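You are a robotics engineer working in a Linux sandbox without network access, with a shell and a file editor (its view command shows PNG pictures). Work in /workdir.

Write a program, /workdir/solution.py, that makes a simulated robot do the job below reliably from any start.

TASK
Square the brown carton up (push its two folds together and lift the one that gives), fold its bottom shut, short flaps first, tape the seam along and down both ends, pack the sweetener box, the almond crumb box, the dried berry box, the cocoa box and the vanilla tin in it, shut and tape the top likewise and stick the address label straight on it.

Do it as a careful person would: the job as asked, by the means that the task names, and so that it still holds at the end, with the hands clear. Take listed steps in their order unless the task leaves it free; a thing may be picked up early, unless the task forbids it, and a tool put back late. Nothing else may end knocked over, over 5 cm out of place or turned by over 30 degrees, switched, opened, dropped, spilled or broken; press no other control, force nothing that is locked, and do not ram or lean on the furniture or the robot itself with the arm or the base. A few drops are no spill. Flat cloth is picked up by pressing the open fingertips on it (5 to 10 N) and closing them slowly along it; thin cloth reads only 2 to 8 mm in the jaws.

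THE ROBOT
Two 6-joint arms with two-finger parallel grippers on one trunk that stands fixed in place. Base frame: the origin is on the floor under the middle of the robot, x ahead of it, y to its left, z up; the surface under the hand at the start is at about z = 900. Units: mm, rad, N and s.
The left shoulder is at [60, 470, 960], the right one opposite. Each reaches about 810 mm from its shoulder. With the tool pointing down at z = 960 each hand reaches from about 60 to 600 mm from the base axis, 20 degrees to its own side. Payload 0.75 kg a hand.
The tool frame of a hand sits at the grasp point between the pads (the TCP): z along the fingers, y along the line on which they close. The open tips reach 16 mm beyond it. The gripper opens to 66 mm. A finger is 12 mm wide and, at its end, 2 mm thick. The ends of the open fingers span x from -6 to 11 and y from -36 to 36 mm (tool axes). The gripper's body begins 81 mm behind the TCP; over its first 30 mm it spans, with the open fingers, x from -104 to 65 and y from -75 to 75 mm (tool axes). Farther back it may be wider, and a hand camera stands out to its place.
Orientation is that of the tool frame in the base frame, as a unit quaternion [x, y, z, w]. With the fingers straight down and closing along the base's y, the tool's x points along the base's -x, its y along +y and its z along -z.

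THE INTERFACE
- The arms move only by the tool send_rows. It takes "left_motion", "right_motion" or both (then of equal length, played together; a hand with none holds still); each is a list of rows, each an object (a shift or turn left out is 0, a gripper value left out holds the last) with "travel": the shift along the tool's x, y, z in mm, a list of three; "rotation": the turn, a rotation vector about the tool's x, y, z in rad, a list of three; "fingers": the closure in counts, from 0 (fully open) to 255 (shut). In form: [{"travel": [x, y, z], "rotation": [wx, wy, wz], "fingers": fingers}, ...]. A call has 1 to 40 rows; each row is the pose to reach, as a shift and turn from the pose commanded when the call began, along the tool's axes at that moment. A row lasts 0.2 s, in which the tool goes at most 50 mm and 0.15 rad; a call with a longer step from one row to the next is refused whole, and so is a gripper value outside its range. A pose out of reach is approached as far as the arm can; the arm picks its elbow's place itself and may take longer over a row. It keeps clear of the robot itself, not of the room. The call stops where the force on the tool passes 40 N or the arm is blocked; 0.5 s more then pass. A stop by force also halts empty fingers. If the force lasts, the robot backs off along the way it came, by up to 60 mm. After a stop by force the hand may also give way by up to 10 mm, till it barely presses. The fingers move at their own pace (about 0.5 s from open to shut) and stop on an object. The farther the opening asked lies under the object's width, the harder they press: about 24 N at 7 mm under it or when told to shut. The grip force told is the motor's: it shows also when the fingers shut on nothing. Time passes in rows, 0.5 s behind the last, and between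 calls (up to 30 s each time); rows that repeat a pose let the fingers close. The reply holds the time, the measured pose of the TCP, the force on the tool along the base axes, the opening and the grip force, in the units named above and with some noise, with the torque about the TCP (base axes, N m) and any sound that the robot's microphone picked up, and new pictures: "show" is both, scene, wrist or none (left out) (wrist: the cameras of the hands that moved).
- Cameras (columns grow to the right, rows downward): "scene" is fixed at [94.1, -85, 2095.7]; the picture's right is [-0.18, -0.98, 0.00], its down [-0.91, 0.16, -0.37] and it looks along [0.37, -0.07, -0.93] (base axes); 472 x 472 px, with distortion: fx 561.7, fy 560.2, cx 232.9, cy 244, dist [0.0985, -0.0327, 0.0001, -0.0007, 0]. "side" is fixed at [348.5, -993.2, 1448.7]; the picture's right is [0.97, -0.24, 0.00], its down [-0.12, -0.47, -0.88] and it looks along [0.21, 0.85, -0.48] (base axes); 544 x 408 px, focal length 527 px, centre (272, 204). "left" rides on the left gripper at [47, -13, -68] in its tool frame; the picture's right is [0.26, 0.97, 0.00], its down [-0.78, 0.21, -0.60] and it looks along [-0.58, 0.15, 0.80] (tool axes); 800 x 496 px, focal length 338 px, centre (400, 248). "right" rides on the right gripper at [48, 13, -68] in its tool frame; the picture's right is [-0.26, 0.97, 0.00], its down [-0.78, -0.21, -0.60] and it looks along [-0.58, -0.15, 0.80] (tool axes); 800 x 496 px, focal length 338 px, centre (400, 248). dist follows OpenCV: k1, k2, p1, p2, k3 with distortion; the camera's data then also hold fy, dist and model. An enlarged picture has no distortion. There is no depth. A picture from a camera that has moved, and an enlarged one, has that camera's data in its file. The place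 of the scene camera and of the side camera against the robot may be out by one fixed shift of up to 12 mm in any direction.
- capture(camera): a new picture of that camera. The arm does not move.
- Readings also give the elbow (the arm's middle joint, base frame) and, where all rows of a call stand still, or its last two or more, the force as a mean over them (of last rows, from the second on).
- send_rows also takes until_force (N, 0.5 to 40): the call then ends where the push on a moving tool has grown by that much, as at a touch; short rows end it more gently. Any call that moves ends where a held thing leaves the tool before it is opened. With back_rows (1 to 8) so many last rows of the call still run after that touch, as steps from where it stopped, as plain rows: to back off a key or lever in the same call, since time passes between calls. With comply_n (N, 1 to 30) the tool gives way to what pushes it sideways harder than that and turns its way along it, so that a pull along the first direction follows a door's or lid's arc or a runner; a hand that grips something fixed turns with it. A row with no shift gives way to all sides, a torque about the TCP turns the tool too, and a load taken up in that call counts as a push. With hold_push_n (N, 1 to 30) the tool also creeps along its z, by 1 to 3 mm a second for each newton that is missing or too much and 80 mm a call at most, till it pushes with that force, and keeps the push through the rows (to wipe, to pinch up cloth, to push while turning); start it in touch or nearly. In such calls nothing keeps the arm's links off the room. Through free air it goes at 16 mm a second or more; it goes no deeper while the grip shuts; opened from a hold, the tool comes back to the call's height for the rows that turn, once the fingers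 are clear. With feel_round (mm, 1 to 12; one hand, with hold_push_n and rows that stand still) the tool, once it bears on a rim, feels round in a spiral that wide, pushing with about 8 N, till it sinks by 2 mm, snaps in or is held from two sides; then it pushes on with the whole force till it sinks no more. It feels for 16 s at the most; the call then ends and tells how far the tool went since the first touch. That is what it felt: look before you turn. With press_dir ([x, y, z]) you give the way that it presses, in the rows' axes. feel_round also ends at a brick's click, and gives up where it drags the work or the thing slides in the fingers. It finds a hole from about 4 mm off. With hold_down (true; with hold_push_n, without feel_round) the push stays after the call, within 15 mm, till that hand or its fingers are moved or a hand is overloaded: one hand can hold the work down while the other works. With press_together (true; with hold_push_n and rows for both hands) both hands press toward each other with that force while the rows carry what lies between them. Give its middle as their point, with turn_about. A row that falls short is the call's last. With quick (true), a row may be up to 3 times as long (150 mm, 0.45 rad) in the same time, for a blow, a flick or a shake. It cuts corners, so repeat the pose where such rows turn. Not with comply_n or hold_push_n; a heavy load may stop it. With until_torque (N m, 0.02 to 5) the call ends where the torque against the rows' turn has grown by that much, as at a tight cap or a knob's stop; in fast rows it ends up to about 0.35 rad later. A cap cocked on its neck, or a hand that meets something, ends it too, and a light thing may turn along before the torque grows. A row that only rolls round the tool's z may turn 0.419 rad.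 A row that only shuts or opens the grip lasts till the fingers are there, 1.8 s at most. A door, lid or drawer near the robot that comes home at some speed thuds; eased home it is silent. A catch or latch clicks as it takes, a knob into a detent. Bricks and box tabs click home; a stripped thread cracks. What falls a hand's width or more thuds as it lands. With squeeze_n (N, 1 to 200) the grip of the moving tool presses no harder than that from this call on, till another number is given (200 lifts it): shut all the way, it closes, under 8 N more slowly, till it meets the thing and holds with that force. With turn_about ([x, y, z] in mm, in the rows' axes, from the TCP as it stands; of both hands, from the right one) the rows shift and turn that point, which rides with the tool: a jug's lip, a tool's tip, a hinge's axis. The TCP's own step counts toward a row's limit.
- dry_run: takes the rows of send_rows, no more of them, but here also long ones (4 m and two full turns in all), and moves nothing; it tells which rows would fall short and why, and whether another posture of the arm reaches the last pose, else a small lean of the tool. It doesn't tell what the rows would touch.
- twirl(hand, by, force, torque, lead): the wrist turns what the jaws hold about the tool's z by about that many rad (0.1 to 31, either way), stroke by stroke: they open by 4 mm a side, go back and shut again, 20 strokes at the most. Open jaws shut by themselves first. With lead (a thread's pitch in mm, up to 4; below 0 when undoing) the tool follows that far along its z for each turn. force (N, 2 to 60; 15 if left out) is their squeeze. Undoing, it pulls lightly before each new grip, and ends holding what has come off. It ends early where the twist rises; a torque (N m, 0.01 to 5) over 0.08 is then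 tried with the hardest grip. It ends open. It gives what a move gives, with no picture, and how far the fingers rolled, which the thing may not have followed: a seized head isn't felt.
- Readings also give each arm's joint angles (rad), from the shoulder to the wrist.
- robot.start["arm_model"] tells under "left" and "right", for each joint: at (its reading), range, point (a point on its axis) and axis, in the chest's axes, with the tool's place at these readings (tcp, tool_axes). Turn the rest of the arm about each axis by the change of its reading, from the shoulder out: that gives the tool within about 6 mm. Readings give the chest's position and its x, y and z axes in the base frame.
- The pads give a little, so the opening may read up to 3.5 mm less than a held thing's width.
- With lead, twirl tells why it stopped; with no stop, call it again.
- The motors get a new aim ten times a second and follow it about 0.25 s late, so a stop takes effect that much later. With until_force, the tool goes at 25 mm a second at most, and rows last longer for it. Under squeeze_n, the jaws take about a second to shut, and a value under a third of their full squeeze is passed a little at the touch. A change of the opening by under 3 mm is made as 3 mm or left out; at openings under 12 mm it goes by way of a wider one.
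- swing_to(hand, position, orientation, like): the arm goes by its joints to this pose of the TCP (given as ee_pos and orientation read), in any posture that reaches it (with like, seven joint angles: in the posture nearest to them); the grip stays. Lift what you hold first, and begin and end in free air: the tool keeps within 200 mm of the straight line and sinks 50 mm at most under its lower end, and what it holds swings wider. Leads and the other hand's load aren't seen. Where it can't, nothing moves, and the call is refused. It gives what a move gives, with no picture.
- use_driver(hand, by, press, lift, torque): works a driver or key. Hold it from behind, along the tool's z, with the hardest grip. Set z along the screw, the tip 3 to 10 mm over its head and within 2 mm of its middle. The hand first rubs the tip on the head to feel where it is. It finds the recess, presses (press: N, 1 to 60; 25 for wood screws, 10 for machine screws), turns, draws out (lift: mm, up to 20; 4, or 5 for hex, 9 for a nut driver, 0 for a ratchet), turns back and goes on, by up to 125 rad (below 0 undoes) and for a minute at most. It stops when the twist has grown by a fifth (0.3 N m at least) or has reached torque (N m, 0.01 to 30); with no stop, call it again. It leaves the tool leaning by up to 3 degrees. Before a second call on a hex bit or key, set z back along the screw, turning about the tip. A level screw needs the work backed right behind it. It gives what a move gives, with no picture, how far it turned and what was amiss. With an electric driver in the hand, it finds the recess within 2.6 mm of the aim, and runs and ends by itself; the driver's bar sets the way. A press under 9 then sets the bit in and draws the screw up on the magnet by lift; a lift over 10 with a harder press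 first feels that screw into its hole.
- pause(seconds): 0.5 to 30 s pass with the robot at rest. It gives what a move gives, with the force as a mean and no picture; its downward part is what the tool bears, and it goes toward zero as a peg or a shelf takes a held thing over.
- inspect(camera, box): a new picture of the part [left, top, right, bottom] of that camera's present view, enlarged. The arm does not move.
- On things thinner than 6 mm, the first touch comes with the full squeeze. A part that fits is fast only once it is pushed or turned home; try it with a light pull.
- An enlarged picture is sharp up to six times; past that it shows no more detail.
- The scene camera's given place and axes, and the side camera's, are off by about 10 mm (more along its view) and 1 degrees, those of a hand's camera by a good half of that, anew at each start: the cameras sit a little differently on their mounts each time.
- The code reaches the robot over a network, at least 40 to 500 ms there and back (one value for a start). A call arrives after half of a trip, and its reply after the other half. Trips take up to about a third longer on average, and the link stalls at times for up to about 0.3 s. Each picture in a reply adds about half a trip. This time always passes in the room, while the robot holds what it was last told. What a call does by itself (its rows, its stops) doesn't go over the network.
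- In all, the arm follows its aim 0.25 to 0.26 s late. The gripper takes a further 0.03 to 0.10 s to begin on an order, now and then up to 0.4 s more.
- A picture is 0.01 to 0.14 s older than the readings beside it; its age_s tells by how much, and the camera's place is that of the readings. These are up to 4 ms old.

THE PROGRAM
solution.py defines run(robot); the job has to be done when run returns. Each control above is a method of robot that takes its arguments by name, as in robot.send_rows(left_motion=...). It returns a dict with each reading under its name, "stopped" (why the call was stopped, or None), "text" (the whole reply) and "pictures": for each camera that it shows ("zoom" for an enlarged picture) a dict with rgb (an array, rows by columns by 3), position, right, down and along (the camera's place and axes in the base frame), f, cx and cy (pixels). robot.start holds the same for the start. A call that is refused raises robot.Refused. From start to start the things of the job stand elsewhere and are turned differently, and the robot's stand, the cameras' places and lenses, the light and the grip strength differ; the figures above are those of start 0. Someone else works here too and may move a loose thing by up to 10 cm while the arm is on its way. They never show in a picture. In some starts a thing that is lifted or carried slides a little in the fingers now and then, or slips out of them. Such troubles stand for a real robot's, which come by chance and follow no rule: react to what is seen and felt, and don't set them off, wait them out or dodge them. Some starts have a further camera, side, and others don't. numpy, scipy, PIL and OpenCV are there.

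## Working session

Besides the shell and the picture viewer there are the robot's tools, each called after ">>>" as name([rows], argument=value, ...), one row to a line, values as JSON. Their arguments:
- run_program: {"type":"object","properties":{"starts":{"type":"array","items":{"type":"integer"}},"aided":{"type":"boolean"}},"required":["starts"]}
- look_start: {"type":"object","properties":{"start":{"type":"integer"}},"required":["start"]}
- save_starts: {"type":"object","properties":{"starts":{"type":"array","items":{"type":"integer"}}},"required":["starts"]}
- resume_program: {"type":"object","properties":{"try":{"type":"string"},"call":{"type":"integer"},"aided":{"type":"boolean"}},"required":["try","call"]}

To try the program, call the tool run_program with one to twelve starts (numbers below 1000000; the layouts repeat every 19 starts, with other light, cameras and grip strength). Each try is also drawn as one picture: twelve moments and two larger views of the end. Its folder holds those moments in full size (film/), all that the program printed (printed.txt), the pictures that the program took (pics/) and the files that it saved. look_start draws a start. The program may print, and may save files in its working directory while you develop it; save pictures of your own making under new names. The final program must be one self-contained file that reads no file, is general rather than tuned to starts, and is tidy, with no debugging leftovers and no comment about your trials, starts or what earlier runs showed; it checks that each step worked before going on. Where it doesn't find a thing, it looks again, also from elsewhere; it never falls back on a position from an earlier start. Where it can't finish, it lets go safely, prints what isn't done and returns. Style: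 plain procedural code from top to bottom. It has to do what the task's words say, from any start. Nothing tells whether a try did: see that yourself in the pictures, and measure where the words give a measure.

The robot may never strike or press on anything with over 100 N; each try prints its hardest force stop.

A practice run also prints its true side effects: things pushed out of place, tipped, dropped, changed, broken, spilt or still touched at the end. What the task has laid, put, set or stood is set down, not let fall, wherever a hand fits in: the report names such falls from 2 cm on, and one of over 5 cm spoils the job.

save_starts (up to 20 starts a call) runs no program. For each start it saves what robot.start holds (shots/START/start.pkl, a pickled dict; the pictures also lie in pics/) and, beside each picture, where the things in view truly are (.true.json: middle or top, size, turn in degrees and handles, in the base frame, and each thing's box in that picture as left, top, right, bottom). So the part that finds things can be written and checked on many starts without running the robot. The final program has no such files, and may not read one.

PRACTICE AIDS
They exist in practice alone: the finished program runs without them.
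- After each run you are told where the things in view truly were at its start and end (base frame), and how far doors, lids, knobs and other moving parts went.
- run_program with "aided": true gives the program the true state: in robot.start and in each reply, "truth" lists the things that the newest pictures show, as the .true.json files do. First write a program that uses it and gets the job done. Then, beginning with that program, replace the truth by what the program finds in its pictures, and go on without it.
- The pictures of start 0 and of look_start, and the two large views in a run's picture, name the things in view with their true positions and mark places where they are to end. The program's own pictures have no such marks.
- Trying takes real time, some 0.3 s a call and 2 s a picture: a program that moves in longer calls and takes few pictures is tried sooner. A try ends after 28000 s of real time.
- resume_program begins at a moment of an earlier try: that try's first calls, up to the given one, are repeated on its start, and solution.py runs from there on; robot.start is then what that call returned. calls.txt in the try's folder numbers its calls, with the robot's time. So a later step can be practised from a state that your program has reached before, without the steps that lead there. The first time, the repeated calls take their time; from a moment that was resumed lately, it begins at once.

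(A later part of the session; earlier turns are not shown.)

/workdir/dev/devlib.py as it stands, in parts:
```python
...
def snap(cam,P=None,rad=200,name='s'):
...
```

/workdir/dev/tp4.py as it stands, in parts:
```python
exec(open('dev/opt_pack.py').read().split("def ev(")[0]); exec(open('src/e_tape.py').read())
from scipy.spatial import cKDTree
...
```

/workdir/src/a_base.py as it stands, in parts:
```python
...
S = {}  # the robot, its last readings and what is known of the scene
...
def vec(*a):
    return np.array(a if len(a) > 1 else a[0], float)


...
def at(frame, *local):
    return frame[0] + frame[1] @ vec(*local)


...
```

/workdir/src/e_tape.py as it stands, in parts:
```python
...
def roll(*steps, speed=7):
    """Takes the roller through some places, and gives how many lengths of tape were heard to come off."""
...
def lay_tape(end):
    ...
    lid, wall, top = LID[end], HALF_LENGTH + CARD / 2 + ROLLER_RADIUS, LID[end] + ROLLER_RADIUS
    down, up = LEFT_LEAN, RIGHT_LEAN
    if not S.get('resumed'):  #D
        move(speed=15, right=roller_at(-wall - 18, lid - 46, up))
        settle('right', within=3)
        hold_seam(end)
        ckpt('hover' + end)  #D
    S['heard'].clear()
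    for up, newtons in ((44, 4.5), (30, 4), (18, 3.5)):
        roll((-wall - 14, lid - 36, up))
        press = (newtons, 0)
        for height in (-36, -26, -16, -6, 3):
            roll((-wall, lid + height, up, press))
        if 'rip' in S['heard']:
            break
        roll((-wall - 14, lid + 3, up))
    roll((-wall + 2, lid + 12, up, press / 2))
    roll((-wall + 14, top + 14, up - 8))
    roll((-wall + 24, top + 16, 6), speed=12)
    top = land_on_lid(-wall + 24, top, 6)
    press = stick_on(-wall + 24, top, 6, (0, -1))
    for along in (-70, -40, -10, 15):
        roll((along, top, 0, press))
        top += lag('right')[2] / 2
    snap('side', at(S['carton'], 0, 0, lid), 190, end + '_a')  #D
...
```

```bash
cd /workdir && cat src/d_steps.py
```

```text
# ---------------------------------------------------------------- helpers for the steps

PARK = {'left': (vec(200, 560, 1150), aim(30, 80)), 'right': (vec(200, -560, 1150), aim(-30, 80))}


def require(ok, trouble):
    if not ok:
        raise Failed(trouble)


def holds(hand, size):
    return size - 4.5 < width(hand) < size + 3 and width(hand) > 1


def park(*hands):
    swing(**{h: PARK[h] for h in hands})


def back_off(hand, by, rise=0):
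    """The pose that much farther back along the fingers, and higher."""
    return shifted(hand, -by * goal(hand)[1][:, 2] + rise * UP)


def moved_with(pose, old, new):
    """The pose of a hand that takes the frame old to new."""
    turn = new[1] @ old[1].T
    return new[0] + turn @ (pose[0] - old[0]), turn @ pose[1]


def plan_places():
    """Where the carton is squared and where it stands: right of the board, clear of the gun."""
    x = max(S['board'][0][0], 470)
    board_edge = S['board'][0][1] - BOARD[1] / 2
    gun_edge = S['gun'][0][1] + 63
    S['prying'] = max(455, S['edge'] + 165), min(board_edge - 18, -60)
    S['squaring'] = flat_frame(x - 35, min(board_edge - 62, 10), 0)
    S['creasing'] = flat_frame(x - 20, max(board_edge - 175, min(board_edge - 110, gun_edge + 270)), 0)
    centre = vec(x - 85, min(board_edge - 135, -170), TABLE)
    S['bench'] = centre, rz(heading(centre - SHOULDER['right']))
    S['packing'] = vec(centre[0], min(board_edge - 255, -240), TABLE), S['bench'][1]


# ---------------------------------------------------------------- squaring the carton up

LIP, SLOT = 228.0, 185.0   # from the left fold: where the upper flap overhangs the lower, and where it is held
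SKEW = -7                 # the right hand's turn in the plane of the flap that it holds


def at_flap(flat, along, depth, height, skew):
    """The open right hand with its lower fingertip that far in from the flat carton's near edge."""
    R = flat[1] @ aim(0, 32, -90) @ ry(skew)
    return at(flat, depth - FLAT_REACH, -along, height) - R[:, 1] * OPEN / 2, R, OPEN


def left_tip_at(points, azimuths):
    """The shut left hand with its fingertips at the first of some low points that leaves it room."""
    things, tilts = surroundings()[1:], [aim(*a) for a in itertools.product(azimuths, (58, 52, 47, 43), (0, 30, -30))]
    for point in points:
        rooms = [(clearance('left', point, R, 0, things), R) for R in tilts
                 if stretch('left', point + 15 * UP, R) < REACH - 2]
        room, R = max(rooms, key=lambda r: min(r[0], 16) - r[1][2, 2], default=(0, None))
        if room > 8:
            return point, R, 0


def prying_way(flat, skew, table=0):
    """Along the table to the lower flap's edge, up over it, and in under the upper flap."""
    return [at_flap(flat, along, depth, table + height, turn) for along, depth, height, turn in (
        (LIP, -18, 4, skew), (LIP, -13, 1, skew), (LIP, 10, 1, skew), (LIP, 11, 4, skew), (LIP, 14, 7, skew),
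        (LIP - 8, 21, 8, skew), (SLOT, 34, 10, SKEW))]


def plan_prying(flat):
    """The left hand's pose on the flat carton and the right hand's skew, if both hands get there."""
    def easy(p, R, _):
        q = inverse('right', p, R)
        return q is not None and q[4] > .25 and -2.6 < q[3] < 0 and stretch('right', p, R) > 190

    press = left_tip_at([at(flat, across, -along, 9) for along in (85, 70, 55, 42) for across in (-35, -85)],
                        range(-80, -29, 10))
    for skew in (-8, 0, 10, 20):
        if (press and at(flat, -18 - FLAT_REACH, -LIP, 0)[0] > S['edge'] + 8
                and all(easy(*pose) for pose in prying_way(flat, skew) + [at_flap(flat, LIP, -18, 110, skew)])):
            return press, skew


def touch_down(point):
    """Sets the shut right fingers down at a point, and gives their height there."""
    R = aim(heading(point - SHOULDER['right']), 82)
    swing(right=(point + 110 * UP, R, 0))
    move(speed=25, right=(point + 16 * UP, R))
    settle('right')
    return lower_until_stopped('right', 35)


def turn_flat(flat):
    """Turns the flat carton straight by a push on one end of a long edge, where there is room for that."""
    middle, angle, pushes = at(flat, 0, -FLAT_HALF, 0), -4 - heading(flat[1][:, 0]), []
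    for side, offset in itertools.product((1, -1), (155, 130, 105)):
        arm = flat[1] @ vec(-side * (FLAT_REACH + 7), -side * np.sign(angle) * offset, 0)
        travel = side * flat[1][:, 0] * np.radians(abs(angle)) * 115**2 / offset
        way = [middle + t * rz(t * angle / 2) @ travel + rz(t * angle) @ arm for t in np.linspace(0, 1, 5)]
        way.insert(0, way[0] - 16 * unit(travel))
        poses = [(p + 5 * UP, aim(heading(p - SHOULDER['right']), 82), 0) for p in way]
        if way[0][0] > S['edge'] + 10 and all(
                reachable('right', *p) and clearance('right', *p, surroundings()[1:]) > 14 for p in poses):
            pushes.append((abs((middle + travel)[0] - S['prying'][0]), way, middle + travel))
    if not pushes:
        return None
    _, way, middle = min(pushes, key=lambda push: push[0])
    print('shove', way[0], way[-1], angle)  #D
    height = touch_down(way[0]) + 3 - TABLE
    R = goal('right')[1]
    move(speed=9, right=[(p + height * UP, R) for p in way])
    move(speed=25, right=[(way[-1] + 8 * unit(way[0] - way[1]) + up * UP, R) for up in (14, 130)])
    return middle + FLAT_HALF * rz(-4)[:, 1], rz(-4)


def beside_board(flat, x):
    """The flat carton with its middle at x, and as near to the board as it fits."""
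    y = S['prying'][1] - FLAT_REACH * abs(flat[1][1, 0])
    return vec(x + FLAT_HALF * flat[1][0, 1], y, TABLE), flat[1]


def drag_flat(flat, target):
    """Presses on the flat carton's middle and slides it along."""
    print('shove drag', flat[0], target[0], heading(flat[1][:, 0]))  #D
    touch_down(at(flat, 0, -FLAT_HALF, 11))
    end = where('right')[0] + target[0] - flat[0]
    for _ in range(3):
        rest = (end - where('right')[0]) * (1, 1, 0)
        if norm(rest) > 3:
            move(speed=10, keep_trim=True, right=shifted('right', rest))
    lift_off('right', 120)
    return target


def pinch_upper_layer():
    """Holds the flat carton down, slides a finger between its layers and takes the upper long flap."""
    expected = None
    for _ in range(8):
        flat = see_flat(expected)
        plan = plan_prying(flat)
        if plan is None:
            target = beside_board(flat, S['prying'][0])
            if abs(heading(flat[1][:, 0]) + 4) < 6 or plan_prying((target[0] - 6 * Y, target[1])):
                expected = drag_flat(flat, target)
            else:
                expected = turn_flat(flat) or drag_flat(flat, beside_board(flat, S['edge'] + 215))
            park('right')
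            continue
        (point, R, _), skew = plan
        swing(left=above('left', (point, R, 0), 120), right=at_flap(flat, LIP, -18, 110, skew))
        move(speed=22, left=(point + 14 * UP, R), right=at_flap(flat, LIP, -18, 18, skew))
        settle('left', 'right')
        move(speed=8, keep_trim=True, left=[(point, R), (point, R, 0, -9 * UP)])
        lower_until_stopped('right', 38)
        tip, R = where('right')
        table = (tip + R[:, 1] * OPEN / 2)[2] - TABLE
        rep('left', 'press'); rep('right', 'table %.1f' % table); cart()  #D
        move(speed=4, keep_trim=True, right=prying_way(flat, skew, table))
        rep('right', 'in'); cart()  #D
        shut_slowly('right')
        rep('right', 'pinch'); cart()  #D
        held = holds('right', CARD)
        if not held:
            jaws('right', OPEN)
            move(speed=10, right=[at_flap(flat, LIP, -30, table + 8, skew), at_flap(flat, LIP, -30, 110, skew)])
        if held:
            move(speed=6, right=shifted('right', -12 * UP))
        lift_off('left', 120)
        if held:
            return see_flat(flat)
        park('left', 'right')
    raise Failed('the upper layer of the flat carton could not be pinched')


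def shut_slowly(hand):
    p, R, opening, _ = goal(hand)
    play({hand: [(p, R, opening * t) for t in np.linspace(1, 0, 8)[1:]]}, True)


def push_folds_together(flat):
    """Holds the left fold while the upper layer, with the right fold, is lifted and pushed at it."""
    move(speed=10, spin=2.5, right=moved_with(goal('right'), flat, S['squaring']))
    cart('placed')  #D
    along = S['squaring'][1][:, 1]
    stop = left_tip_at([at(S['squaring'], across, -15, 9) for across in (-30, -42, -60, -80)], (-75, -65, -55))
    require(stop, 'the left hand does not reach the left fold')
    point, R, _ = stop
    swing(left=above('left', stop, 110))
    move(speed=20, left=(point + 18 * UP, R))
    settle('left')
    move(speed=6, keep_trim=True, left=[(point, R), (point, R, 0, -8 * UP)])
    rep('left', 'stop'); cart()  #D
    start, held = goal('right')[:2]

    def opened(angle, wall):
        outward = along * sin(wall) + UP * cos(wall)
        return {'right': (start + SHORT_WALL * (along * (1 - cos(angle)) + UP * sin(angle)), held),
                'left': (point + 17 * (along * (1 - cos(wall)) + UP * sin(wall)) + 4 * (outward - UP), R, 0,
                         -(8 - wall / 20) * unit(outward + UP))}

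    move(speed=8, keep_trim=True, **together(opened(a, 0.85 * a) for a in range(12, 73, 12)))
    wait(6)
    rep('right', 'arc'); rep('left'); cart()  #D
    require(holds('right', CARD), 'the carton slipped from the fingers')
    move(speed=10, keep_trim=True, **together(opened(a, a) for a in (56, 40)))
    move(speed=12, left=above('left', (where('left')[0] + 12 * along, R, 0), 20),
         right=shifted('right', -35 * along + 15 * UP))
    cart('sprung')  #D
    lift_off('left', 110)
    park('left')


def crease_corners():
    """Leans the open tube on its left fold and bends it past square, so that it stays square."""
    def leaning(angle, roll, lift=0):
        frame = S['creasing'][0] + (lift + 1) * UP, rx(-roll)
        return (at(frame, -82, SHORT_WALL * (1 - cos(angle)) - SLOT, SHORT_WALL * sin(angle) + 6),
                frame[1] @ aim(0, 10, -90) @ ry(SKEW))

    for _ in range(3):
        move(speed=20, spin=5, right=leaning(40, 60, 35))
        cart('leaning')  #D
        move(speed=11, spin=3.5, right=[leaning(*a) for a in (
            (40, 60), (55, 60), (75, 55), (95, 40), (115, 22), (130, 8), (149, 3))])
        wait(8)
        rep('right', 'over'); cart()  #D
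        bent = lag('right')[2] < 26
        move(speed=12, right=[leaning(115, 4), leaning(90, 4, 10), leaning(90, 0, 50)])
        cart('hang')  #D
        require(holds('right', CARD), 'the carton slipped from the fingers')
        if bent:
            return
    raise Failed('the carton would not bend square')


def stand_bottom_up():
    """Turns the tube's near end up and stands it as near to its place as the arm reaches."""
    centre, axes = S['bench']

    def holding(back, lift, dip, along=60):
        return (at((centre, axes), SHORT_WALL / 2 - back, along, LID['bottom'] + 33 + lift),
                axes @ aim(0, dip, -90) @ ry(SKEW))

    while not reachable('right', *holding(8, 20, 88, 68)):
        centre = centre - 5 * axes[:, 0]
    p, R = goal('right')[:2]
    high = vec(p[0], (p[1] + holding(0, 0, 0)[0][1]) / 2, 1200)
    move(speed=25, spin=5, right=[(high - 40 * UP, aim(5, 20, -90) @ ry(SKEW)),
                                  (high, aim(20, 50, -90) @ ry(SKEW)), holding(60, 85, 72)])
    cart('up')  #D
    move(speed=9, spin=3, right=[holding(40, 48, 80), holding(16, 28, 86), holding(8, 20, 88)])
    lower_until_stopped('right', 45, 4)
    rep('right', 'stood'); cart()  #D
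    move(speed=5, right=[(where('right')[0] + shift * axes[:, 1], goal('right')[1]) for shift in (0, 8)])
    jaws('right', 22)
    move(speed=12, right=back_off('right', 55))
    cart('free')  #D
    S['carton'] = centre, axes
    park('right')


def holding_short_flap(end, side, across, angle=0, radius=52):
    out, up = on_flap(HALF_LENGTH, LID[end] + SHORT_HINGE, angle, radius)
    return at(S['carton'], across, side * out, up), S['carton'][1] @ rx(side * angle) @ aim(0, 82)


def pinch_short_flap(end, side, across):
    swing(right=(*holding_short_flap(end, side, across, 0, 108), 44))
    settle('right')
    move(speed=12, right=holding_short_flap(end, side, across))
    jaws('right', 0)
    return holds('right', CARD)


def drag_to(place):
    move(speed=9, spin=2.5, right=moved_with(goal('right'), S['carton'], place))
    S['carton'] = place


def by_end_walls(frame, height, gap=0, force=0):
    """Both hands, shut, at the carton's end walls."""
    along, reach = frame[1][:, 1], HALF_LENGTH + CARD / 2 + gap
    return {'left': (at(frame, 0, reach, height), frame[1] @ aim(-90, 30), 0, -force * along),
            'right': (at(frame, 0, -reach, height), frame[1] @ aim(72, 33), 0, force * along)}


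def slide_to(place, end):
    """Clamps the carton between two fingertips and slides it along."""
    carton, height = S['carton'], LID[end] - 48
    swing(**by_end_walls(carton, LID[end] + 50, 45))
    move(speed=20, **by_end_walls(carton, height, 20))
    settle('left', 'right', within=3)
    move(speed=6, keep_trim=True, **together([by_end_walls(carton, height), by_end_walls(carton, height, 0, 5)]))
    move(speed=7, spin=2, **by_end_walls(place, height, 0, 5))
    rel('left', 'slid'); rel('right'); cart()  #D
    move(speed=12, **together([by_end_walls(place, height, 25), by_end_walls(place, LID[end] + 50, 45)]))
    S['carton'] = place
    park('left', 'right')


def bring_to(place, end, short, long, within=16):
    """Finds the carton and, if need be, moves it to a place: by a short flap if they stand up."""
    for _ in range(4):
        S['carton'] = carton = see_carton(end, short, long)
        turn = wrap(heading(carton[1][:, 0]) - heading(place[1][:, 0]))
        if norm(carton[0] - place[0]) < within and abs(turn) < within / 3:
            return
        if short:
            slide_to(place, end)
            continue
        if pinch_short_flap(end, -1, 0):
            drag_to(place)
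        jaws('right', 30)
        move(speed=15, right=shifted('right', 55 * UP))
        park('right')
    raise Failed('the carton could not be brought to its place')


def square_up():
    push_folds_together(pinch_upper_layer())
    crease_corners()
    stand_bottom_up()


# ---------------------------------------------------------------- folding flaps

SPLAY = 35   # how far the top's long flaps rest outward while the carton is packed


def on_short_flap(end, side, angle, radius, opening=OPEN):
    """The right hand, upright, with its inner fingertip on a short flap and its outer one off the carton."""
    out, up = on_flap(HALF_LENGTH, LID[end] + SHORT_HINGE, angle, radius, 1.5)
    return at(S['carton'], 20, side * (out + opening / 2), up), S['carton'][1] @ aim(0, 80), opening


def squeeze_short_flap(end, side):
    """Squeezes a pressed-in short flap toward its wall: it springs back by two fifths of its bend."""
    squeeze = [on_short_flap(end, side, 130 + 22 * t, 42, OPEN - 45 * t) for t in np.linspace(0, 1, 8)]
    move(speed=7, right=[on_short_flap(end, side, a, r) for a, r in ((90, 46), (112, 43), (130, 42))])
    cart('130')  #D
    play({'right': squeeze})
    wait(9)
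    rep('right', 'squeezed'); cart()  #D
    play({'right': squeeze[::-2] + squeeze[:1]})
    move(speed=15, right=[on_short_flap(end, side, *a) for a in ((105, 42), (80, 42), (35, 100), (20, 108))])
    cart('free')  #D


def bend_short_flap(side):
    """Pinches one of the bottom's short flaps, draws the carton to its place by it, and bends it half way in."""
    for _ in range(3):
        S['carton'] = see_carton('bottom', 0, 0)
        bent = pinch_short_flap('bottom', side, 22)
        if bent:
            drag_to(S['bench'])
            move(speed=8, spin=4, right=[holding_short_flap('bottom', side, 22, a) for a in range(10, 51, 10)])
            wait(3)
            rep('right', 'bent'); cart()  #D
            bent = width('right') < 8
            move(speed=9, spin=5, right=[holding_short_flap('bottom', side, 22, a) for a in (40, 28 * bent)])
        jaws('right', 26)
        move(speed=15, right=back_off('right', 60))
        cart('free')  #D
        park('right')
        if bent:
            return
    raise Failed('a short flap would not bend')


def push_short_flaps_in(end):
    """Pushes both short flaps in at once, so that the light carton stays where it is."""
    def left(angle, radius, outside=4):
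        out, up = on_flap(HALF_LENGTH, LID[end] + SHORT_HINGE, angle, radius, outside)
        force = S['carton'][1] @ vec(0, -cos(angle), -sin(angle)) * max(0, angle - 25) / 25
        return at(S['carton'], 20, out, up), S['carton'][1] @ aim(-90, 37, 90), 0, force

    def right(angle, radius, outside=0):
        p, R, opening = on_short_flap(end, -1, angle, radius)
        return p - outside * S['carton'][1][:, 1], R, opening

    swing(left=left(0, 110, 70), right=right(0, 110, 10))
    move(speed=20, left=left(10, 54, 14), right=right(10, 54, 12))
    settle('left', 'right')
    cart('ready')  #D
    angles = range(20, 81, 10)
    move(speed=6, left=[left(a, 54 - a / 15) for a in angles],
         right=[right(a, 54 - a / 15, max(0, 7 - a / 4)) for a in angles])
    cart('80')  #D
    move(speed=6, left=left(100, 47), right=right(90, 46))
    rep('left', 'in')  #D
    squeeze_short_flap(end, -1)
    move(speed=15, left=[left(80, 47)[:3], left(50, 50)[:3], left(20, 70, 70)])
    park('left', 'right')


def by_long_flap(end, hand, inward, up, push=(0, 0)):
    """A shut hand by its long flap, the left by the far one, from that flap's hinge; it pushes inward and down."""
    side, axes = MIRROR[hand], S['carton'][1]
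    R = aim(-90, 36) if hand == 'left' else aim(0, 88)
    return (at(S['carton'], side * (inward - HALF_WIDTH), 60, LID[end] + LONG_HINGE + up), axes @ R, 0,
            axes @ vec(side * push[0], 0, -push[1]))


def on_long_flap(end, hand, angle, outside=0, newtons=0):
    out, up = on_flap(0, 0, angle, 54, 7 - max(angle, 0) / 18 + outside)
    return by_long_flap(end, hand, -out, up, (newtons * cos(angle), newtons * sin(angle)))


def crease_long_flap(end, hand, backed_at):
    """Folds a long flap shut and lets it spring back, while the other hand backs the opposite side."""
    other = next(h for h in SHOULDER if h != hand)

    def backing(gap, push=0):
        p, R, opening, force = by_long_flap(end, other, -6 - gap, backed_at, (push, 0))
        return p, (rz(-20) @ R if other == 'left' else rot(S['carton'][1][:, 1] * -.7) @ R), opening, force

    def pushing(pose):
        return {hand: pose, other: backing(0, 0.75 * abs(pose[3] @ S['carton'][1][:, 0]))}

    swing(**{h: by_long_flap(end, h, -50, 115) for h in SHOULDER})
    move(speed=20, **{hand: by_long_flap(end, hand, -40, 47), other: backing(20)})
    settle('left', 'right', within=5)
    move(speed=6, keep_trim=True, **together(pushing(by_long_flap(end, hand, inward, 47, (push, push / 3)))
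                                             for inward, push in ((-16, 0), (-5, 5), (8, 6), (27, 5.5))))
    rel(hand, 'broken'); rel(other); cart()  #D
    move(speed=6, keep_trim=True, **together(pushing(on_long_flap(end, hand, angle, 0, 6)) for angle in (50, 65, 80, 93)))
    rel(hand, 'shut'); rel(other); cart()  #D
    wait(4)
    move(speed=12, **{hand: [on_long_flap(end, hand, *a) for a in ((88,), (70, 5), (50, 10), (20, 30))],
                      other: [backing(0), backing(0), backing(0), backing(25)]})
    cart('gable')  #D
    move(**{h: by_long_flap(end, h, -50, 115) for h in SHOULDER})
    park('left', 'right')


def fold_bottom():
    """Folds the short flaps, then the long ones, each while the other hand keeps the light carton in place."""
    for side in (1, -1):
        bend_short_flap(side)
    S['carton'] = see_carton('bottom', 25, 0)
    push_short_flaps_in('bottom')
    S['carton'] = see_carton('bottom', 80, 0)
    swing(right=on_short_flap('bottom', 1, 35, 110))
    move(speed=20, right=on_short_flap('bottom', 1, 48, 50))
    settle('right')
    move(speed=7, right=on_short_flap('bottom', 1, 70, 47))
    squeeze_short_flap('bottom', 1)
    park('right')
    ckpt('short')  #D
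    fold_long_flaps()


def fold_long_flaps():
    S['carton'] = see_carton('bottom', 90, 0)
    crease_long_flap('bottom', 'right', 8)
    S['carton'] = see_carton('bottom', 90, 0)
    crease_long_flap('bottom', 'left', -12)


def fold_top():
    """Presses the short flaps down to the items, and holds them down till a long flap lies over them."""
    for side in (-1, 1):
        S['carton'] = see_carton('top', 0, -SPLAY)
        p, R, _ = on_short_flap('top', side, 0, 54)
        outside = side * 22 * S['carton'][1][:, 1]
        swing(right=(p + outside + 60 * UP, R, OPEN))
        move(speed=20, right=(p + outside, R))
        settle('right')
        move(speed=7, right=[on_short_flap('top', side, a, 54 - a / 11) for a in (0, 20, 40, 60, 80, 100, 120, 142)])
        wait(8)
        rep('right', 'pressed'); cart()  #D
        move(speed=15, right=[on_short_flap('top', side, *a) for a in ((105, 42), (80, 42), (35, 100), (20, 118))])
        cart('free')  #D
        park('right')
    ckpt('topshort')  #D
    S['carton'] = carton = see_carton('top', 81, -SPLAY)
    between_flaps, R, along = at(carton, -12, 0, LID['top'] + SHORT_HINGE), carton[1] @ aim(0, 77), 50
    swing(right=(between_flaps + 100 * UP, R, OPEN), left=beside_long_flap('top', 'left', -SPLAY, along))
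    move(speed=20, right=(between_flaps + 30 * UP, R), left=on_long_flap('top', 'left', -SPLAY, 35, along))
    settle('left', 'right')
    move(speed=6, right=(between_flaps - 14 * UP, R))
    rep('right', 'wedge'); cart()  #D
    move(speed=7, left=[pushing_long_flap('top', 'left', a, along) for a in range(-SPLAY, 58, 10)])
    rep('left', 'far'); cart()  #D
    move(speed=15, right=back_off('right', 110))
    cart('alone')  #D
    move(right=[beside_long_flap('top', 'right', -SPLAY, along), on_long_flap('top', 'right', -SPLAY, 35, along)])
    settle('right')
    move(speed=7, right=[pushing_long_flap('top', 'right', a, along) for a in range(-SPLAY, 58, 10)])
    cart('near')  #D
    move(speed=7, **{h: [pushing_long_flap('top', h, a, along) for a in (66, 78, 90)] for h in SHOULDER})
    crease_long_flaps('top', along)
```

```bash
cd /workdir && cat src/f_pack.py src/g_label.py dev/devlib.py dev/truth.py dev/r1.py dev/h3.py dev/mk.py dev/lg.sh
```

```text
# ---------------------------------------------------------------- turning the carton over

def turn_over():
    """Clamps the carton by its ends, lifts it and rolls it over between the left fingertips and the right one."""
    S['carton'] = carton = see_carton('bottom', 90, 90)

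    def clamp(height, tilt, roll, gap=0, force=0):
        centre, axis = at(carton, 0, 0, height), carton[1] @ rx(tilt)[:, 1]
        return {'left': (centre + (HALF_LENGTH + CARD / 2 + gap) * axis, carton[1] @ aim(-90, 33 - tilt / 2, roll), 56, -force * axis),
                'right': (centre - (HALF_LENGTH + CARD / 2 + gap) * axis, carton[1] @ aim(72, 33 - tilt * 1.25), 0, force * axis)}

    first = next((roll for roll in (180, 176, 172, 168, -176, -172, -168)
                  if all(reachable('left', *clamp(*a, roll)['left']) for a in ((100, 0), (195, 22)))), 180)
    last = first - 180 * np.sign(wrap(np.degrees(inverse('left', *clamp(100, 0, first)['left'][:2])[5]) * MIRROR['left']))
    print('   rolls', first, last)  #D
    swing(**clamp(210, 0, first, 45))
    move(speed=20, **clamp(100, 0, first, 20))
    settle('left', 'right')
    move(speed=5, **together([clamp(100, 0, first), clamp(100, 0, first, 0, 12)]))
    rep('left', 'clamp'); rep('right'); cart()  #D
    move(speed=10, spin=3, **together([clamp(125, 0, first, 0, 12), clamp(195, 22, first, 0, 12)]))
    rep('left', 'lifted'); rep('right'); cart()  #D
    move(spin=6, **together(clamp(195, 22, roll, 0, 12) for roll in np.linspace(first, last, 5)))
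    rep('left', 'rolled'); rep('right'); cart()  #D
    move(speed=8, spin=3, **together([clamp(100, 0, last, 0, 12), clamp(64, 0, last, 0, 12)]))
    rep('left', 'down'); rep('right'); cart()  #D
    move(speed=6, **together([clamp(68, 0, last), clamp(74, 0, last, 22)]))
    cart('free')  #D
    move(**clamp(210, 0, last, 45))
    park('left', 'right')


def splay_long_flaps():
    """Bends the top's long flaps outward to make room: the right hand pinches one, the left hooks the other."""
    S['carton'] = carton = see_carton('top', 0, 0)

    def bending(angle, gap, rise=0):
        far, near = (on_flap(HALF_WIDTH, LID['top'] + LONG_HINGE, -angle, *a) for a in ((56, -gap), (52 + rise,)))
        return {'left': (at(carton, far[0], 42, far[1] + rise), carton[1] @ aim(-100, 44), 0),
                'right': (at(carton, -near[0], 38, near[1]), carton[1] @ ry(-angle) @ aim(-90, 85))}

    swing(left=bending(0, 24, 70)['left'], right=(*bending(0, 24, 70)['right'], 44))
    move(speed=15, **bending(0, 24, 35))
    settle('left', 'right')
    move(speed=12, **bending(0, 24))
    jaws('right', 0)
    require(holds('right', CARD), 'a long flap could not be pinched')
    move(speed=7, spin=4, **together(bending(angle, 9) for angle in np.linspace(0, SPLAY / 0.6, 7)))
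    wait(6)
    rep('left', 'splay'); rep('right'); cart()  #D
    move(speed=10, spin=5, **bending(SPLAY, 14))
    jaws('right', 26)
    move(speed=15, left=bending(SPLAY - 10, 24, 70)['left'], right=back_off('right', 70))
    cart('splayed')  #D
    park('left', 'right')


# ---------------------------------------------------------------- packing

BITE, LEAN = 13, 13   # how far the fingertips reach under an item's top, and its lean as it goes in


def packing_grip(name):
    """A grip is the hand's turn against the item, its dip, its offset along the item and its lean sideways."""
    return 0, 76 if name.endswith('tin') else 63, 0, 0


def at_item(name, frame, grip, rise=0):
    turn, dip, offset, lean = grip
    return at(frame, offset, 0, ITEMS[name][0][2] - BITE) + rise * UP, frame[1] @ rx(lean) @ aim(turn, dip)


def ways_round(name, frame):
    """The frames in which an item looks the same."""
    turns = range(-60, 121, 15) if name.endswith('tin') else (0, 180)
    return [(frame[0], frame[1] @ rz(turn)) for turn in turns]


def room_for(hand, name, frame, grip, things):
    """The hand's clearance on its way down to an item; negative where it doesn't reach."""
    if not all(reachable(hand, *at_item(name, frame, grip, rise)) for rise in (0, 45)):
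        return -99
    return min(clearance(hand, *at_item(name, frame, grip, rise), OPEN, things) for rise in (0, 30))


def direct_way(name, frame, things):
    """The item's frame in which the right hand can take it for packing, if there is one."""
    rooms = [(room_for('right', name, way, packing_grip(name), things), way) for way in ways_round(name, frame)]
    room, way = max(rooms, key=lambda r: min(r[0], 12) - abs(wrap(heading(r[1][1][:, 0]) - 45)) / 100)
    return way if room > 5 else None


def free_spots(name, things):
    """Places where an item can stand, wholly on the board or wholly off it."""
    for x, y, turn in itertools.product(np.arange(S['edge'] + 60, 600, 20), range(-460, 260, 20), range(-60, 91, 15)):
        inside = BOARD[:2] / 2 - np.abs(local(S['board'], vec(x, y, 0))[:2])
        extent = np.abs(S['board'][1].T @ rz(turn))[:2, :2] @ ITEMS[name][0][:2] / 2
        if (inside > extent).all() or (inside < -extent - 15).any():
            yield flat_frame(x, y, turn, TABLE + BOARD[2] * (inside > 0).all())


def plan_relay(name, frame, things):
    """A hand, its grip and a spot, to bring an item to where the right hand can take it for packing."""
    size, picks = ITEMS[name][0], []
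    later = [(turn, *packing_grip(name)[1:]) for turn in (-12, 12)]
    grips = itertools.product((0, 8, -8, 16, -16), (63, 55, 48, 42), (0, -size[0] / 4), (0, 9, -9))
    for grip, hand, way in itertools.product(grips, SHOULDER, ways_round(name, frame)[::3 if size[0] == size[1] else 1]):
        room = room_for(hand, name, way, grip, things)
        if room > 3:
            picks.append((abs(grip[0]) / 2 - grip[1] / 6 - grip[2] / 7 + abs(grip[3]) / 3 - min(room, 14), hand, way, grip))
    spots = [spot for spot in sorted(free_spots(name, things), key=lambda spot: norm(spot[0] - frame[0]))
             if all(stretch('right', *at_item(name, spot, grip, 45)) < REACH - 8 for grip in later)]
    picks.sort(key=lambda pick: pick[0])
    for _, hand, way, grip in picks[:3] + picks[3::8]:
        for spot in spots:
            corners = vec([(*at(spot, x * size[0] / 2, y * size[1] / 2, 28), 0) for x in (-1, 0, 1) for y in (-1, 1)])
            if (room_for(hand, name, spot, grip, things[1:]) > 12 and min(distance(corners, t) for t in things) > 13
                    and all(room_for('right', name, spot, other, things[1:]) > 12 for other in later)):
                return hand, way, grip, spot
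    raise Failed(f'the {name} is out of reach')


def pick(hand, name, frame, grip):
    """Takes an item and lifts it; tells whether the hand holds it."""
    size = ITEMS[name][0]
    swing(**{hand: (*at_item(name, frame, grip, 150), OPEN)})
    move(**{hand: at_item(name, frame, grip, 40)})
    settle(hand)
    dev_wrist(hand, name)  #D
    move(speed=10, **{hand: at_item(name, frame, grip)})
    settle(hand)
    jaws(hand, 0)
    rep(hand, 'pick ' + name); tell(name)  #D
    if holds(hand, size[1]):
        S[hand]['weight'] = size.prod() / 150000
        move(speed=18, **{hand: at_item(name, frame, grip, 150)})
        tell(name, 'lifted')  #D
        if holds(hand, size[1]):
            return True
    S[hand].update(EMPTY)
    jaws(hand, OPEN)
    move(**{hand: at_item(name, frame, grip, 150)})
    park(hand)
    return False


def relay(name, things):
    hand, way, grip, spot = plan_relay(name, S[name], things)
    print('   relay', name, hand, grip, spot[0], round(heading(spot[1][:, 0])))  #D
    if not pick(hand, name, way, grip):
        return
    swing(speed=35, **{hand: at_item(name, spot, grip, 150)})
    move(**{hand: at_item(name, spot, grip, 14)})
    settle(hand)
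    lower_until_stopped(hand, 35)
    S[hand].update(EMPTY)
    move(speed=5, **{hand: (where(hand)[0], goal(hand)[1])})
    jaws(hand, OPEN)
    S[name] = spot
    move(**{hand: at_item(name, spot, grip, 150)})
    tell(name, 'relayed')  #D
    park(hand)


def put_in(name):
    """Lowers the item in the right hand to its place in the carton, leaning so that the fingers clear the wall."""
    size, (across, along) = ITEMS[name]

    def pose(share, rise):
        axes = S['carton'][1] @ ry(-np.sign(across) * LEAN * share) @ rz(-90 if along < 0 else 90)
        foot = at(S['carton'], across * share, along * (1 + share) / 2, FLOOR + size[1] / 2 * sin(LEAN))
        return at_item(name, (foot, axes), packing_grip(name), rise)

    swing(speed=35, right=pose(0, 190))
    move(speed=18, right=[pose(0.2, 110), pose(0.7, 62), pose(1, 46)])
    settle('right')
    rep('right', 'over'); tell(name); cart()  #D
    move(speed=8, keep_trim=True, right=pose(1, 6))
    height = lower_until_stopped('right', 30, 4) - pose(1, 0)[0][2]
    rep('right', 'in %.1f' % height); tell(name); cart()  #D
    held = holds('right', size[1])
    S['right'].update(EMPTY)
    move(speed=5, right=(where('right')[0] + UP, goal('right')[1]))
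    jaws('right', size[1] + 8)
    move(speed=10, right=[pose(1, 25), pose(0.7, 62)])
    move(right=pose(0, 190))
    tell(name, 'packed'); cart()  #D
    park('right')
    return held


def pack(name):
    for _ in range(5):
        S['carton'] = see_carton('top', 0, -SPLAY)
        S[name] = see_item(name)
        things = surroundings(name) + carton_blocks('top', 0, -SPLAY)
        way = direct_way(name, S[name], things)
        if way is None:
            relay(name, things)
        elif pick('right', name, way, packing_grip(name)) and put_in(name):
            del S[name]
            return
    raise Failed(f'the {name} could not be packed')

# ---------------------------------------------------------------- the label

def peel_label():
    """Pinches the label's free end with the left hand and draws it off its feeder."""
    for _ in range(3):
        S['label'] = label = see_label()
        point, R = at(label, 15 - LABEL[0] / 2, 0, 0), label[1] @ aim(0, 25, 90)
        back = -label[1][:, 0]
        swing(left=(point + 60 * back + 110 * UP, R, 30))
        move(speed=20, left=(point + 32 * back + 14 * UP, R))
        settle('left')
        move(speed=6, left=(point, R))
        settle('left')
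        jaws('left', 0)
        move(speed=7, left=(point + 50 * back + 5 * UP, R))
        move(speed=12, left=(point + 100 * back + 65 * UP, R))
        rep('left', 'peeled'); tell('address')  #D
        if label_is_off():
            return
        jaws('left', 30)
        park('left')
    raise Failed('the label could not be peeled off')


def stick_label():
    """Lays the label along the lid, pins it with the right hand while the left lets go, and smooths it."""
    S['carton'] = carton = see_carton('top', 90, 90)
    peel_label()
    lid, held = LID['top'], 52

    def laying(along, height, dip, opening=0):
        return at(carton, 0, along, lid + height), carton[1] @ aim(-90, dip, 90), opening

    def on_label(across, along, height, force=0):
        return at(carton, across, along, lid + height), carton[1] @ aim(40, 62), 0, -force * UP

    move(left=shifted('left', 60 * UP))
    swing(speed=30, left=laying(held + 20, 130, 15))
    move(speed=15, left=laying(held, 85, 15))
    settle('left')
    tell('address', 'over'); ckpt('label')  #D
    move(speed=7, left=[laying(held - 13, 50, 15), laying(held - 5, 25, 22), laying(held, 4, 24)])
    rep('left', 'laid'); tell('address')  #D
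    swing(right=on_label(0, 0, 90))
    move(speed=15, right=on_label(0, 0, 14))
    move(speed=6, right=[on_label(0, 0, 2), on_label(0, 0, 2, 7)])
    move(left=laying(held, 9, 24, 11))
    move(speed=4, left=laying(held + 35, 9, 24, 11))
    tell('address', 'out')  #D
    move(speed=15, left=laying(held + 80, 70, 24, 11))
    park('left')
    for across, along in ((0, 52), (24, 52), (24, -36), (-24, -36), (-24, 52)):
        move(speed=14, right=[(where('right')[0] + 8 * UP, goal('right')[1]), on_label(across, along, 10)])
        move(speed=6, right=[on_label(across, along, 2), on_label(across, along, 2, 6)])
    move(speed=15, right=[(where('right')[0] + up * UP, goal('right')[1]) for up in (0, 90)])
    tell('address', 'stuck'); cart()  #D
    park('right')

# ---- development aids
import pickle
from PIL import Image
np.set_printoptions(precision=1, suppress=True, linewidth=200)
def dev_note(r):
    S['now']={t['name']:t for t in r.get('truth',[])} if 'truth' in r else S.get('now',{})
    S.setdefault('truth',{}).update(S['now'])
    if r.get('stopped'): print('  STOP',S['calls'],r['stopped'])
    if r.get('heard'): print('  HEARD',S['calls'],r['heard'])
    if 'short' in r.get('text','').split('truth')[0]: print('  SHORT',S['calls'],[l for l in r['text'].split('\n') if 'short' in l][:2])
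def dev_reach(h,p,R,q,q0):
    global Q_LOW,Q_HIGH
    a,b=Q_LOW,Q_HIGH; Q_LOW,Q_HIGH=a-9,b+9; print('  REACH',h,p,R[:,2]*100,round(stretch(h,p,R)),'from',q0,'to',inverse(h,p,within_reach(h,p,R))); Q_LOW,Q_HIGH=a,b
def dev_path(paths): pass
def ckpt(name):
    st={k:v for k,v in S.items() if k not in('robot','read')}
    pickle.dump(st,open(f'ck_{name}.pkl','wb')); print('CKPT',name,S['calls'],'t',S['read'].get('t'))
def rep(h,tag=''):
    e=np.degrees(rotvec(where(h)[1]@goal(h)[1].T))
    print(S['calls'],tag,h[0],where(h)[0].round(),'lag',lag(h),'rot %.1f'%norm(e),'F',vec(S['read'][h+'_wrist_force']).astype(int),'w',width(h))
def cart(tag=''):
    o=['']
    for n,t in S.get('now',{}).items():
        if n=='brown carton': o[0]=f"C{vec(t['centre']).astype(int)} y{t['yaw']:.0f} t{t['tilt']}"
        elif n.startswith('brown carton') and 'now' in t and abs(t['now'])>=1.5:
            w=n.split(); o.append(w[2][0].upper()+w[3][0]+f"={t['now']:.0f}")
    print('   ',S['calls'],tag,' '.join(o[:1]+sorted(o[1:])))
def tell(word,tag=''):
    for n,t in S.get('now',{}).items():
        if word in n: print('   ',tag,n,t['centre'],t.get('yaw'),t.get('tilt'),t.get('handles',''))
def snap(cam,P=None,rad=200,name='s'):
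    if S.get('dry') or cam not in S['dcams'] and P is not None: return
    if P is None: p=note(S['robot'].capture(camera=cam))['pictures'][cam]
    else:
        c=S['dcams'][cam]; d=P-vec(c['position']); z=d@vec(c['along']); h,w=c['shape']
        u=vec(c['cx']+c['f']*(d@vec(c['right']))/z,c['cy']+c['f']*(d@vec(c['down']))/z); s=min(h/2,rad*c['f']/z); sx=s*w/h
        u=np.clip(u,[sx,s],[w-sx,h-s])
        p=note(S['robot'].inspect(camera=cam,box=[int(max(0,u[0]-sx)),int(max(0,u[1]-s)),int(min(w,u[0]+sx)),int(min(h,u[1]+s))]))['pictures']['zoom']
    Image.fromarray(p['rgb']).save(name+'.png')
def dev_begin(robot):
    S.update(robot=robot,read=dict(robot.start),heard=[],calls=0)
    if STATES: S.update(min(STATES,key=lambda st: norm(forward('right',st['right']['q'])[0]-where('right')[0])+norm(forward('left',st['left']['q'])[0]-where('left')[0])+sum(norm(vec(t['centre'])-vec(st['truth'][t['name']]['centre'])) for t in robot.start.get('truth',[]) if t['name'] in st['truth'] and 'centre' in t)))
    else:
        S['dcams']={k:{**{a:b for a,b in c.items() if a!='rgb'},'shape':c['rgb'].shape[:2]} for k,c in robot.start['pictures'].items() if k in('scene','side')}
        for h in SHOULDER: restart_arm(h)
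    for h in SHOULDER: S[h]={**EMPTY,**S[h]}; S[h]['goal']=in_full(S[h]['goal'],S[h]['goal'])
    dev_note(robot.start)
import builtins
def dev_quiet():
    "prints go to log.txt; only CKPT/FAILED/STOP lines to stdout"
    if S.get('dry'): return
    f=open('log.txt','w')
    def p(*a,**k):
        builtins.print(*a,file=f,flush=True)
        if str(a[0]).strip().startswith(('FAILED','STOP','!')): builtins.print(*a)
    globals()['print']=p
def true_frame():
    f,b,l=[vec(T(n)['centre'])*[1,1,0] for n in('brown carton','back wall','left wall')]
    o=(f+b)/2; a=wrap(heading(l-o)-90,180); return flat_frame(*o[:2],a)
def rel(h,tag=''):
    if not S.get('dry'): print('   ',tag,h[0],'in carton',local(true_frame(),where(h)[0]),'lag',lag(h)@S['carton'][1],'F',(vec(S['read'][h+'_wrist_force'])@S['carton'][1]).astype(int))
def moved():
    if not S.get('dry'): f=true_frame(); print('       carton moved',local(S['carton'],f[0])[:2],'turn %.1f'%wrap(heading(f[1][:,0])-heading(S['carton'][1][:,0])))
# ---- perception by the true state (development)
def T(name): return S['truth'].get(name) or S['truth'].get('brown carton '+name)
def dev_keep(tag,P=None,rad=200,cam='scene',**more):
    "saves a picture with the truth and the readings, for offline work on the vision"
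    if S.get('dry'): return
    if P is None: p=note(S['robot'].capture(camera=cam))['pictures'][cam]
    else:
        c=S['dcams'][cam]; d=P-vec(c['position']); z=d@vec(c['along']); h,w=c['shape']
        u=vec(c['cx']+c['f']*(d@vec(c['right']))/z,c['cy']+c['f']*(d@vec(c['down']))/z); s=min(h/2,rad*c['f']/z)
        u=np.clip(u,[s,s],[w-s,h-s])
        p=note(S['robot'].inspect(camera=cam,box=[int(max(0,u[0]-s)),int(max(0,u[1]-s)),int(min(w,u[0]+s)),int(min(h,u[1]+s))]))['pictures']['zoom']
    p=dict(p); p['rgb']=cv2.imencode('.png',p['rgb'])[1]
    pickle.dump(dict(pic=p,now=S['now'],truth=S['truth'],hands={h:where(h) for h in SHOULDER},goals={h:goal(h) for h in SHOULDER},
        state={k:v for k,v in S.items() if k in ITEMS or k in('carton','board','label','gun','bench','packing')},**more),open(f"v_{S['calls']:03d}_{tag}.pkl",'wb'))
def dev_calibration():
    t=T('brown carton'); f=flat_frame(*t['centre'][:2],t['yaw']+90); cam=vec(S['dcams']['scene']['position']) if 'dcams' in S else vec(300,0,2100)
    spots=[at(f,20,5,8),at(f,20,-150,8),at(S['board'],10,-50,14)]
    dev_keep('all'); dev_keep('board',at(S['board'],0,0,40),230); dev_keep('gun',S['gun'][0],200); dev_keep('label',S['label'][0],130)
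    for k,g in enumerate(spots): dev_keep('bg%d'%k,g,110,spot=k)
    for h,R,todo in(('right',aim(0,15,-90),((1,230),(1,75),(0,75),(0,230),(2,170))),('left',aim(-75,20,-90),((2,260),(2,170),(0,140)))):
        for k,z in todo:
            g=spots[k]; p=g+(cam-g)*z/(cam-g)[2]
            if not reachable(h,p,R): print('   no calibration pose',h,k,z); continue
            swing(**{h:(p,R,0)}); dev_keep('tip',g,110,spot=k,hand=h)
        park(h)
def dev_fresh():
    if not S.get('dry'): wait(0.5)
def dev_noise(f,mm=2.0,deg=1.0):
    g=np.random.default_rng(S['calls']); return f[0]+vec(*g.normal(0,mm,2),0),rz(g.normal(0,deg))@f[1]
def dev_item(name):
    t=T(name); return flat_frame(*t['centre'][:2],wrap(t['yaw']+90,180),t['centre'][2]-ITEMS[name][0][2]/2)
def survey():
    park('left','right')
    if not T('red tape gun') and not S.get('dry'):
        swing(right=(vec(380,-600,1100),aim(0,70))); note(S['robot'].capture(camera='right')); park('right')
    for n in ITEMS: S[n]=dev_item(n)
    s=S['sweetener box']; S['board']=(at(s,-90,45,-14),s[1])
    S['edge']=330 if s[0][0]>590 else 280; S['label']=see_label(0); S['gun']=see_gun(0); dev_calibration()
def see_label(keep=1):
    if keep: dev_keep('label',S['label'][0],130)
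    t=T('address label'); return flat_frame(*t['centre'][:2],t['yaw']+90,TABLE+LABEL_HEIGHT)
def see_gun(keep=1):
    if keep: dev_keep('gun',S['gun'][0],200)
    t=T('red tape gun'); return flat_frame(*t['centre'][:2],t['yaw'],TABLE+GUN_HEIGHT)
def see_item(name):
    if S.get('dry'): return S[name]
    dev_keep('item',S[name][0],140,name=name)
    return dev_noise(dev_item(name))
def see_flat(expected=None):
    if S.get('dry') and expected: return expected
    t=T('brown carton'); f=flat_frame(*t['centre'][:2],t['yaw']+90)
    dev_keep('flat',at(f,0,-72,0),270)
    return dev_noise((at(f,0,105,0),f[1]))
def see_carton(end,*angles):
    if S.get('dry'): return S['carton']
    dev_keep('carton',at(S['carton'],0,0,100),210,end=end,angles=angles)
    f,b,l=[vec(T(n)['centre'])*[1,1,0] for n in('brown carton','back wall','left wall')]
    o=(f+b)/2; a=wrap(heading(l-o)-90,180); a2=wrap(heading(b-f),180)
    print('    carton',o[:2],'psi %.1f shear %.1f'%(a,wrap(a2-a,180)))
    return dev_noise(flat_frame(*o[:2],a))
def dev_gun_true():
    t=T('red tape gun'); c,h=vec(t['centre']),vec(t['handles'][0])
    G=where('right')[1]@GRIP.T; want=unit(c-h); have=unit(G@vec(93.5,18.5,0))
    G=rot(np.cross(have,want))@G
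    if abs(G[2,1])>.4: G=rot(want*(G[2,2]-cos(t['tilt']))/(np.cross(G[:,2],want)[2]))@G
    return c,G
def dev_roller(step=None):
    if S.get('dry'): return
    o=''
    if 'red tape gun' in S['now']:
        c,G=dev_gun_true(); f=true_frame(); o='true %s yaw %.0f'%(local(f,c+G@ROLLER).round(),wrap(heading(-G[:,2])-heading(f[1][:,0])))
        o+=' lean %.0f moved %s %.0f'%(np.degrees(np.arctan2(*((G[:,0]@f[1])[1:]*(1,-1)))),local(S['carton'],f[0])[:2].round(),wrap(heading(f[1][:,0])-heading(S['carton'][1][:,0])))
    fl=' '.join('%.0f'%t['now'] for n,t in sorted(S['now'].items()) if 'flap' in n and n.split()[2] in('front','back') and t['now']>30)
    print('  ',S['calls'],[round(float(a)) if np.ndim(a)==0 else vec(a).round(1).tolist() for a in step],'lag',(lag('right')@S['carton'][1]).round(),o,'|',fl,'t',T('brown carton')['tilt'],'w',width('right'))
def see_held_gun(gun):
    if S.get('dry'): return gun
    dev_keep('roller',at(gun,70,-10,0),190,gun=gun); c,G=dev_gun_true()
    ray=unit(c+G@ROLLER-vec(S['dcams']['scene']['position'])); return c-ray*(ray@(c+G@ROLLER-at(gun,*ROLLER))),G
def label_is_off():
    return S.get('dry') or norm(vec(T('address label')['centre'])-S['label'][0])>30
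def dev_show(end,tag):
    if S.get('dry'): return
    c=see_carton(end); snap('scene',at(c,0,0,LID[end]),170,end+'_'+tag+'_scene'); snap('side',at(c,0,0,LID[end]-30),150,end+'_'+tag+'_side')
    swing(left=(at(c,0,190,LID[end]+40),c[1]@aim(-90,30),OPEN)); snap('left',None,0,end+'_'+tag+'_left'); park('left')
def dev_wrist(hand,tag):
    dev_keep('wrist',cam=hand,hand=hand,name=tag)
def run(robot):
    dev_begin(robot); dev_quiet()
    steps=[('survey',lambda:(survey(),plan_places())),('pinch',lambda:S.update(flat=pinch_upper_layer())),('open',lambda:push_folds_together(S['flat'])),
      ('crease',crease_corners),('stand',stand_bottom_up),('long',fold_bottom),('taped',lambda:tape('bottom')),
      ('flipped',turn_over),('splayed',lambda:(bring_to(S['bench'],'top',0,0,25),splay_long_flaps(),bring_to(S['packing'],'top',0,-SPLAY)))]+[(n.split()[0],lambda n=n:pack(n)) for n in ITEMS]+[
      ('top',lambda:(bring_to(S['bench'],'top',0,-SPLAY),fold_top())),('taped2',lambda:tape('top')),('labelled',stick_label)]
    try:
        for k,(name,f) in enumerate(steps):
            if k<S.get('step',0): continue
            f(); S['step']=k+1; ckpt(name)
            if name==globals().get('UNTIL'): return
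        dev_show('top','end')
    except Failed as e:
        if S.get('dry'): raise
        print('FAILED',name,e)
def run(robot):
    dev_begin(robot); dev_quiet(); S['resumed']=1
    try:
        lay_tape('bottom'); put_gun_back(); dev_show('bottom','taped')
        S['step']=7; ckpt('taped')
    except Failed as e:
        print('FAILED',e)
        snap('scene',at(S['carton'],0,0,150),200,'fail_scene'); snap('side',at(S['carton'],0,0,150),200,'fail_side')
#!/usr/bin/env python3
"mk.py [run:ckpt ...] runner.py -> solution.py (src/a_base, vision given by $V, steps, devlib, runner)"
import sys,os,pickle,base64,zlib,glob
a=sys.argv[1:]; sts=[]
while ':' in a[0]:
    run,ck=a.pop(0).split(':'); d=sorted(glob.glob(f'/workdir/runs/{run}')+glob.glob(f'/workdir/runs/{run}_*'))[0]
    st=pickle.load(open(f'{d}/ck_{ck}.pkl','rb')); print(d.split('/')[-1],'call',st['calls']); sts.append(st)
pre='import pickle,base64,zlib\nSTATES=pickle.loads(zlib.decompress(base64.b64decode(%r)))\n'%base64.b64encode(zlib.compress(pickle.dumps(sts))).decode()
fs=['src/a_base.py','src/b_world.py']+os.environ.get('V','dev/truth.py').split()+sorted(f[9:] for f in glob.glob('/workdir/src/[d-y]_*.py'))+['dev/devlib.py']+['dev/'+f for f in a]
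open('/workdir/solution.py','w').write(pre+''.join(open('/workdir/'+f).read()+'\n' for f in fs))
#!/bin/bash
# lg.sh run [from-pattern [to-pattern]]
f=$(ls -d /workdir/runs/$1*/log.txt | head -1)
sed -n "/${2:-.}/,/${3:-NOSUCH}/p" $f | sed -E "s/ (${X:-Lb|Rb|Lw|Rw|Bt|Ft|Lt|Rt})=[-0-9]+//g; s/np.float64//g; s/  +/ /g; s/\[ /[/g; s/\. / /g; s/\.\]/]/g" | cut -c1-170
```

```bash
cd /workdir && python3 - <<'E'
s=open('src/e_tape.py').read()
a=s.index("    for up, newtons in ((44, 4.5)"); b=s.index("    roll((-wall + 2, lid + 12")
s=s[:a]+"""    roll((-wall - 14, lid - 34, up))
    press = vec(4.5, 0)
    for height in (-34, -22, -10, 3):
        roll((-wall, lid + height, up, press))
    snap('side', at(S['carton'], 0, -wall, lid - 20), 100, end + '_w')  #D
"""+s[b:]
open('src/e_tape.py','w').write(s)
E
python3 dev/mk.py 073_start15:hoverbottom h3.py
```

```text
073_start15 call 199
```

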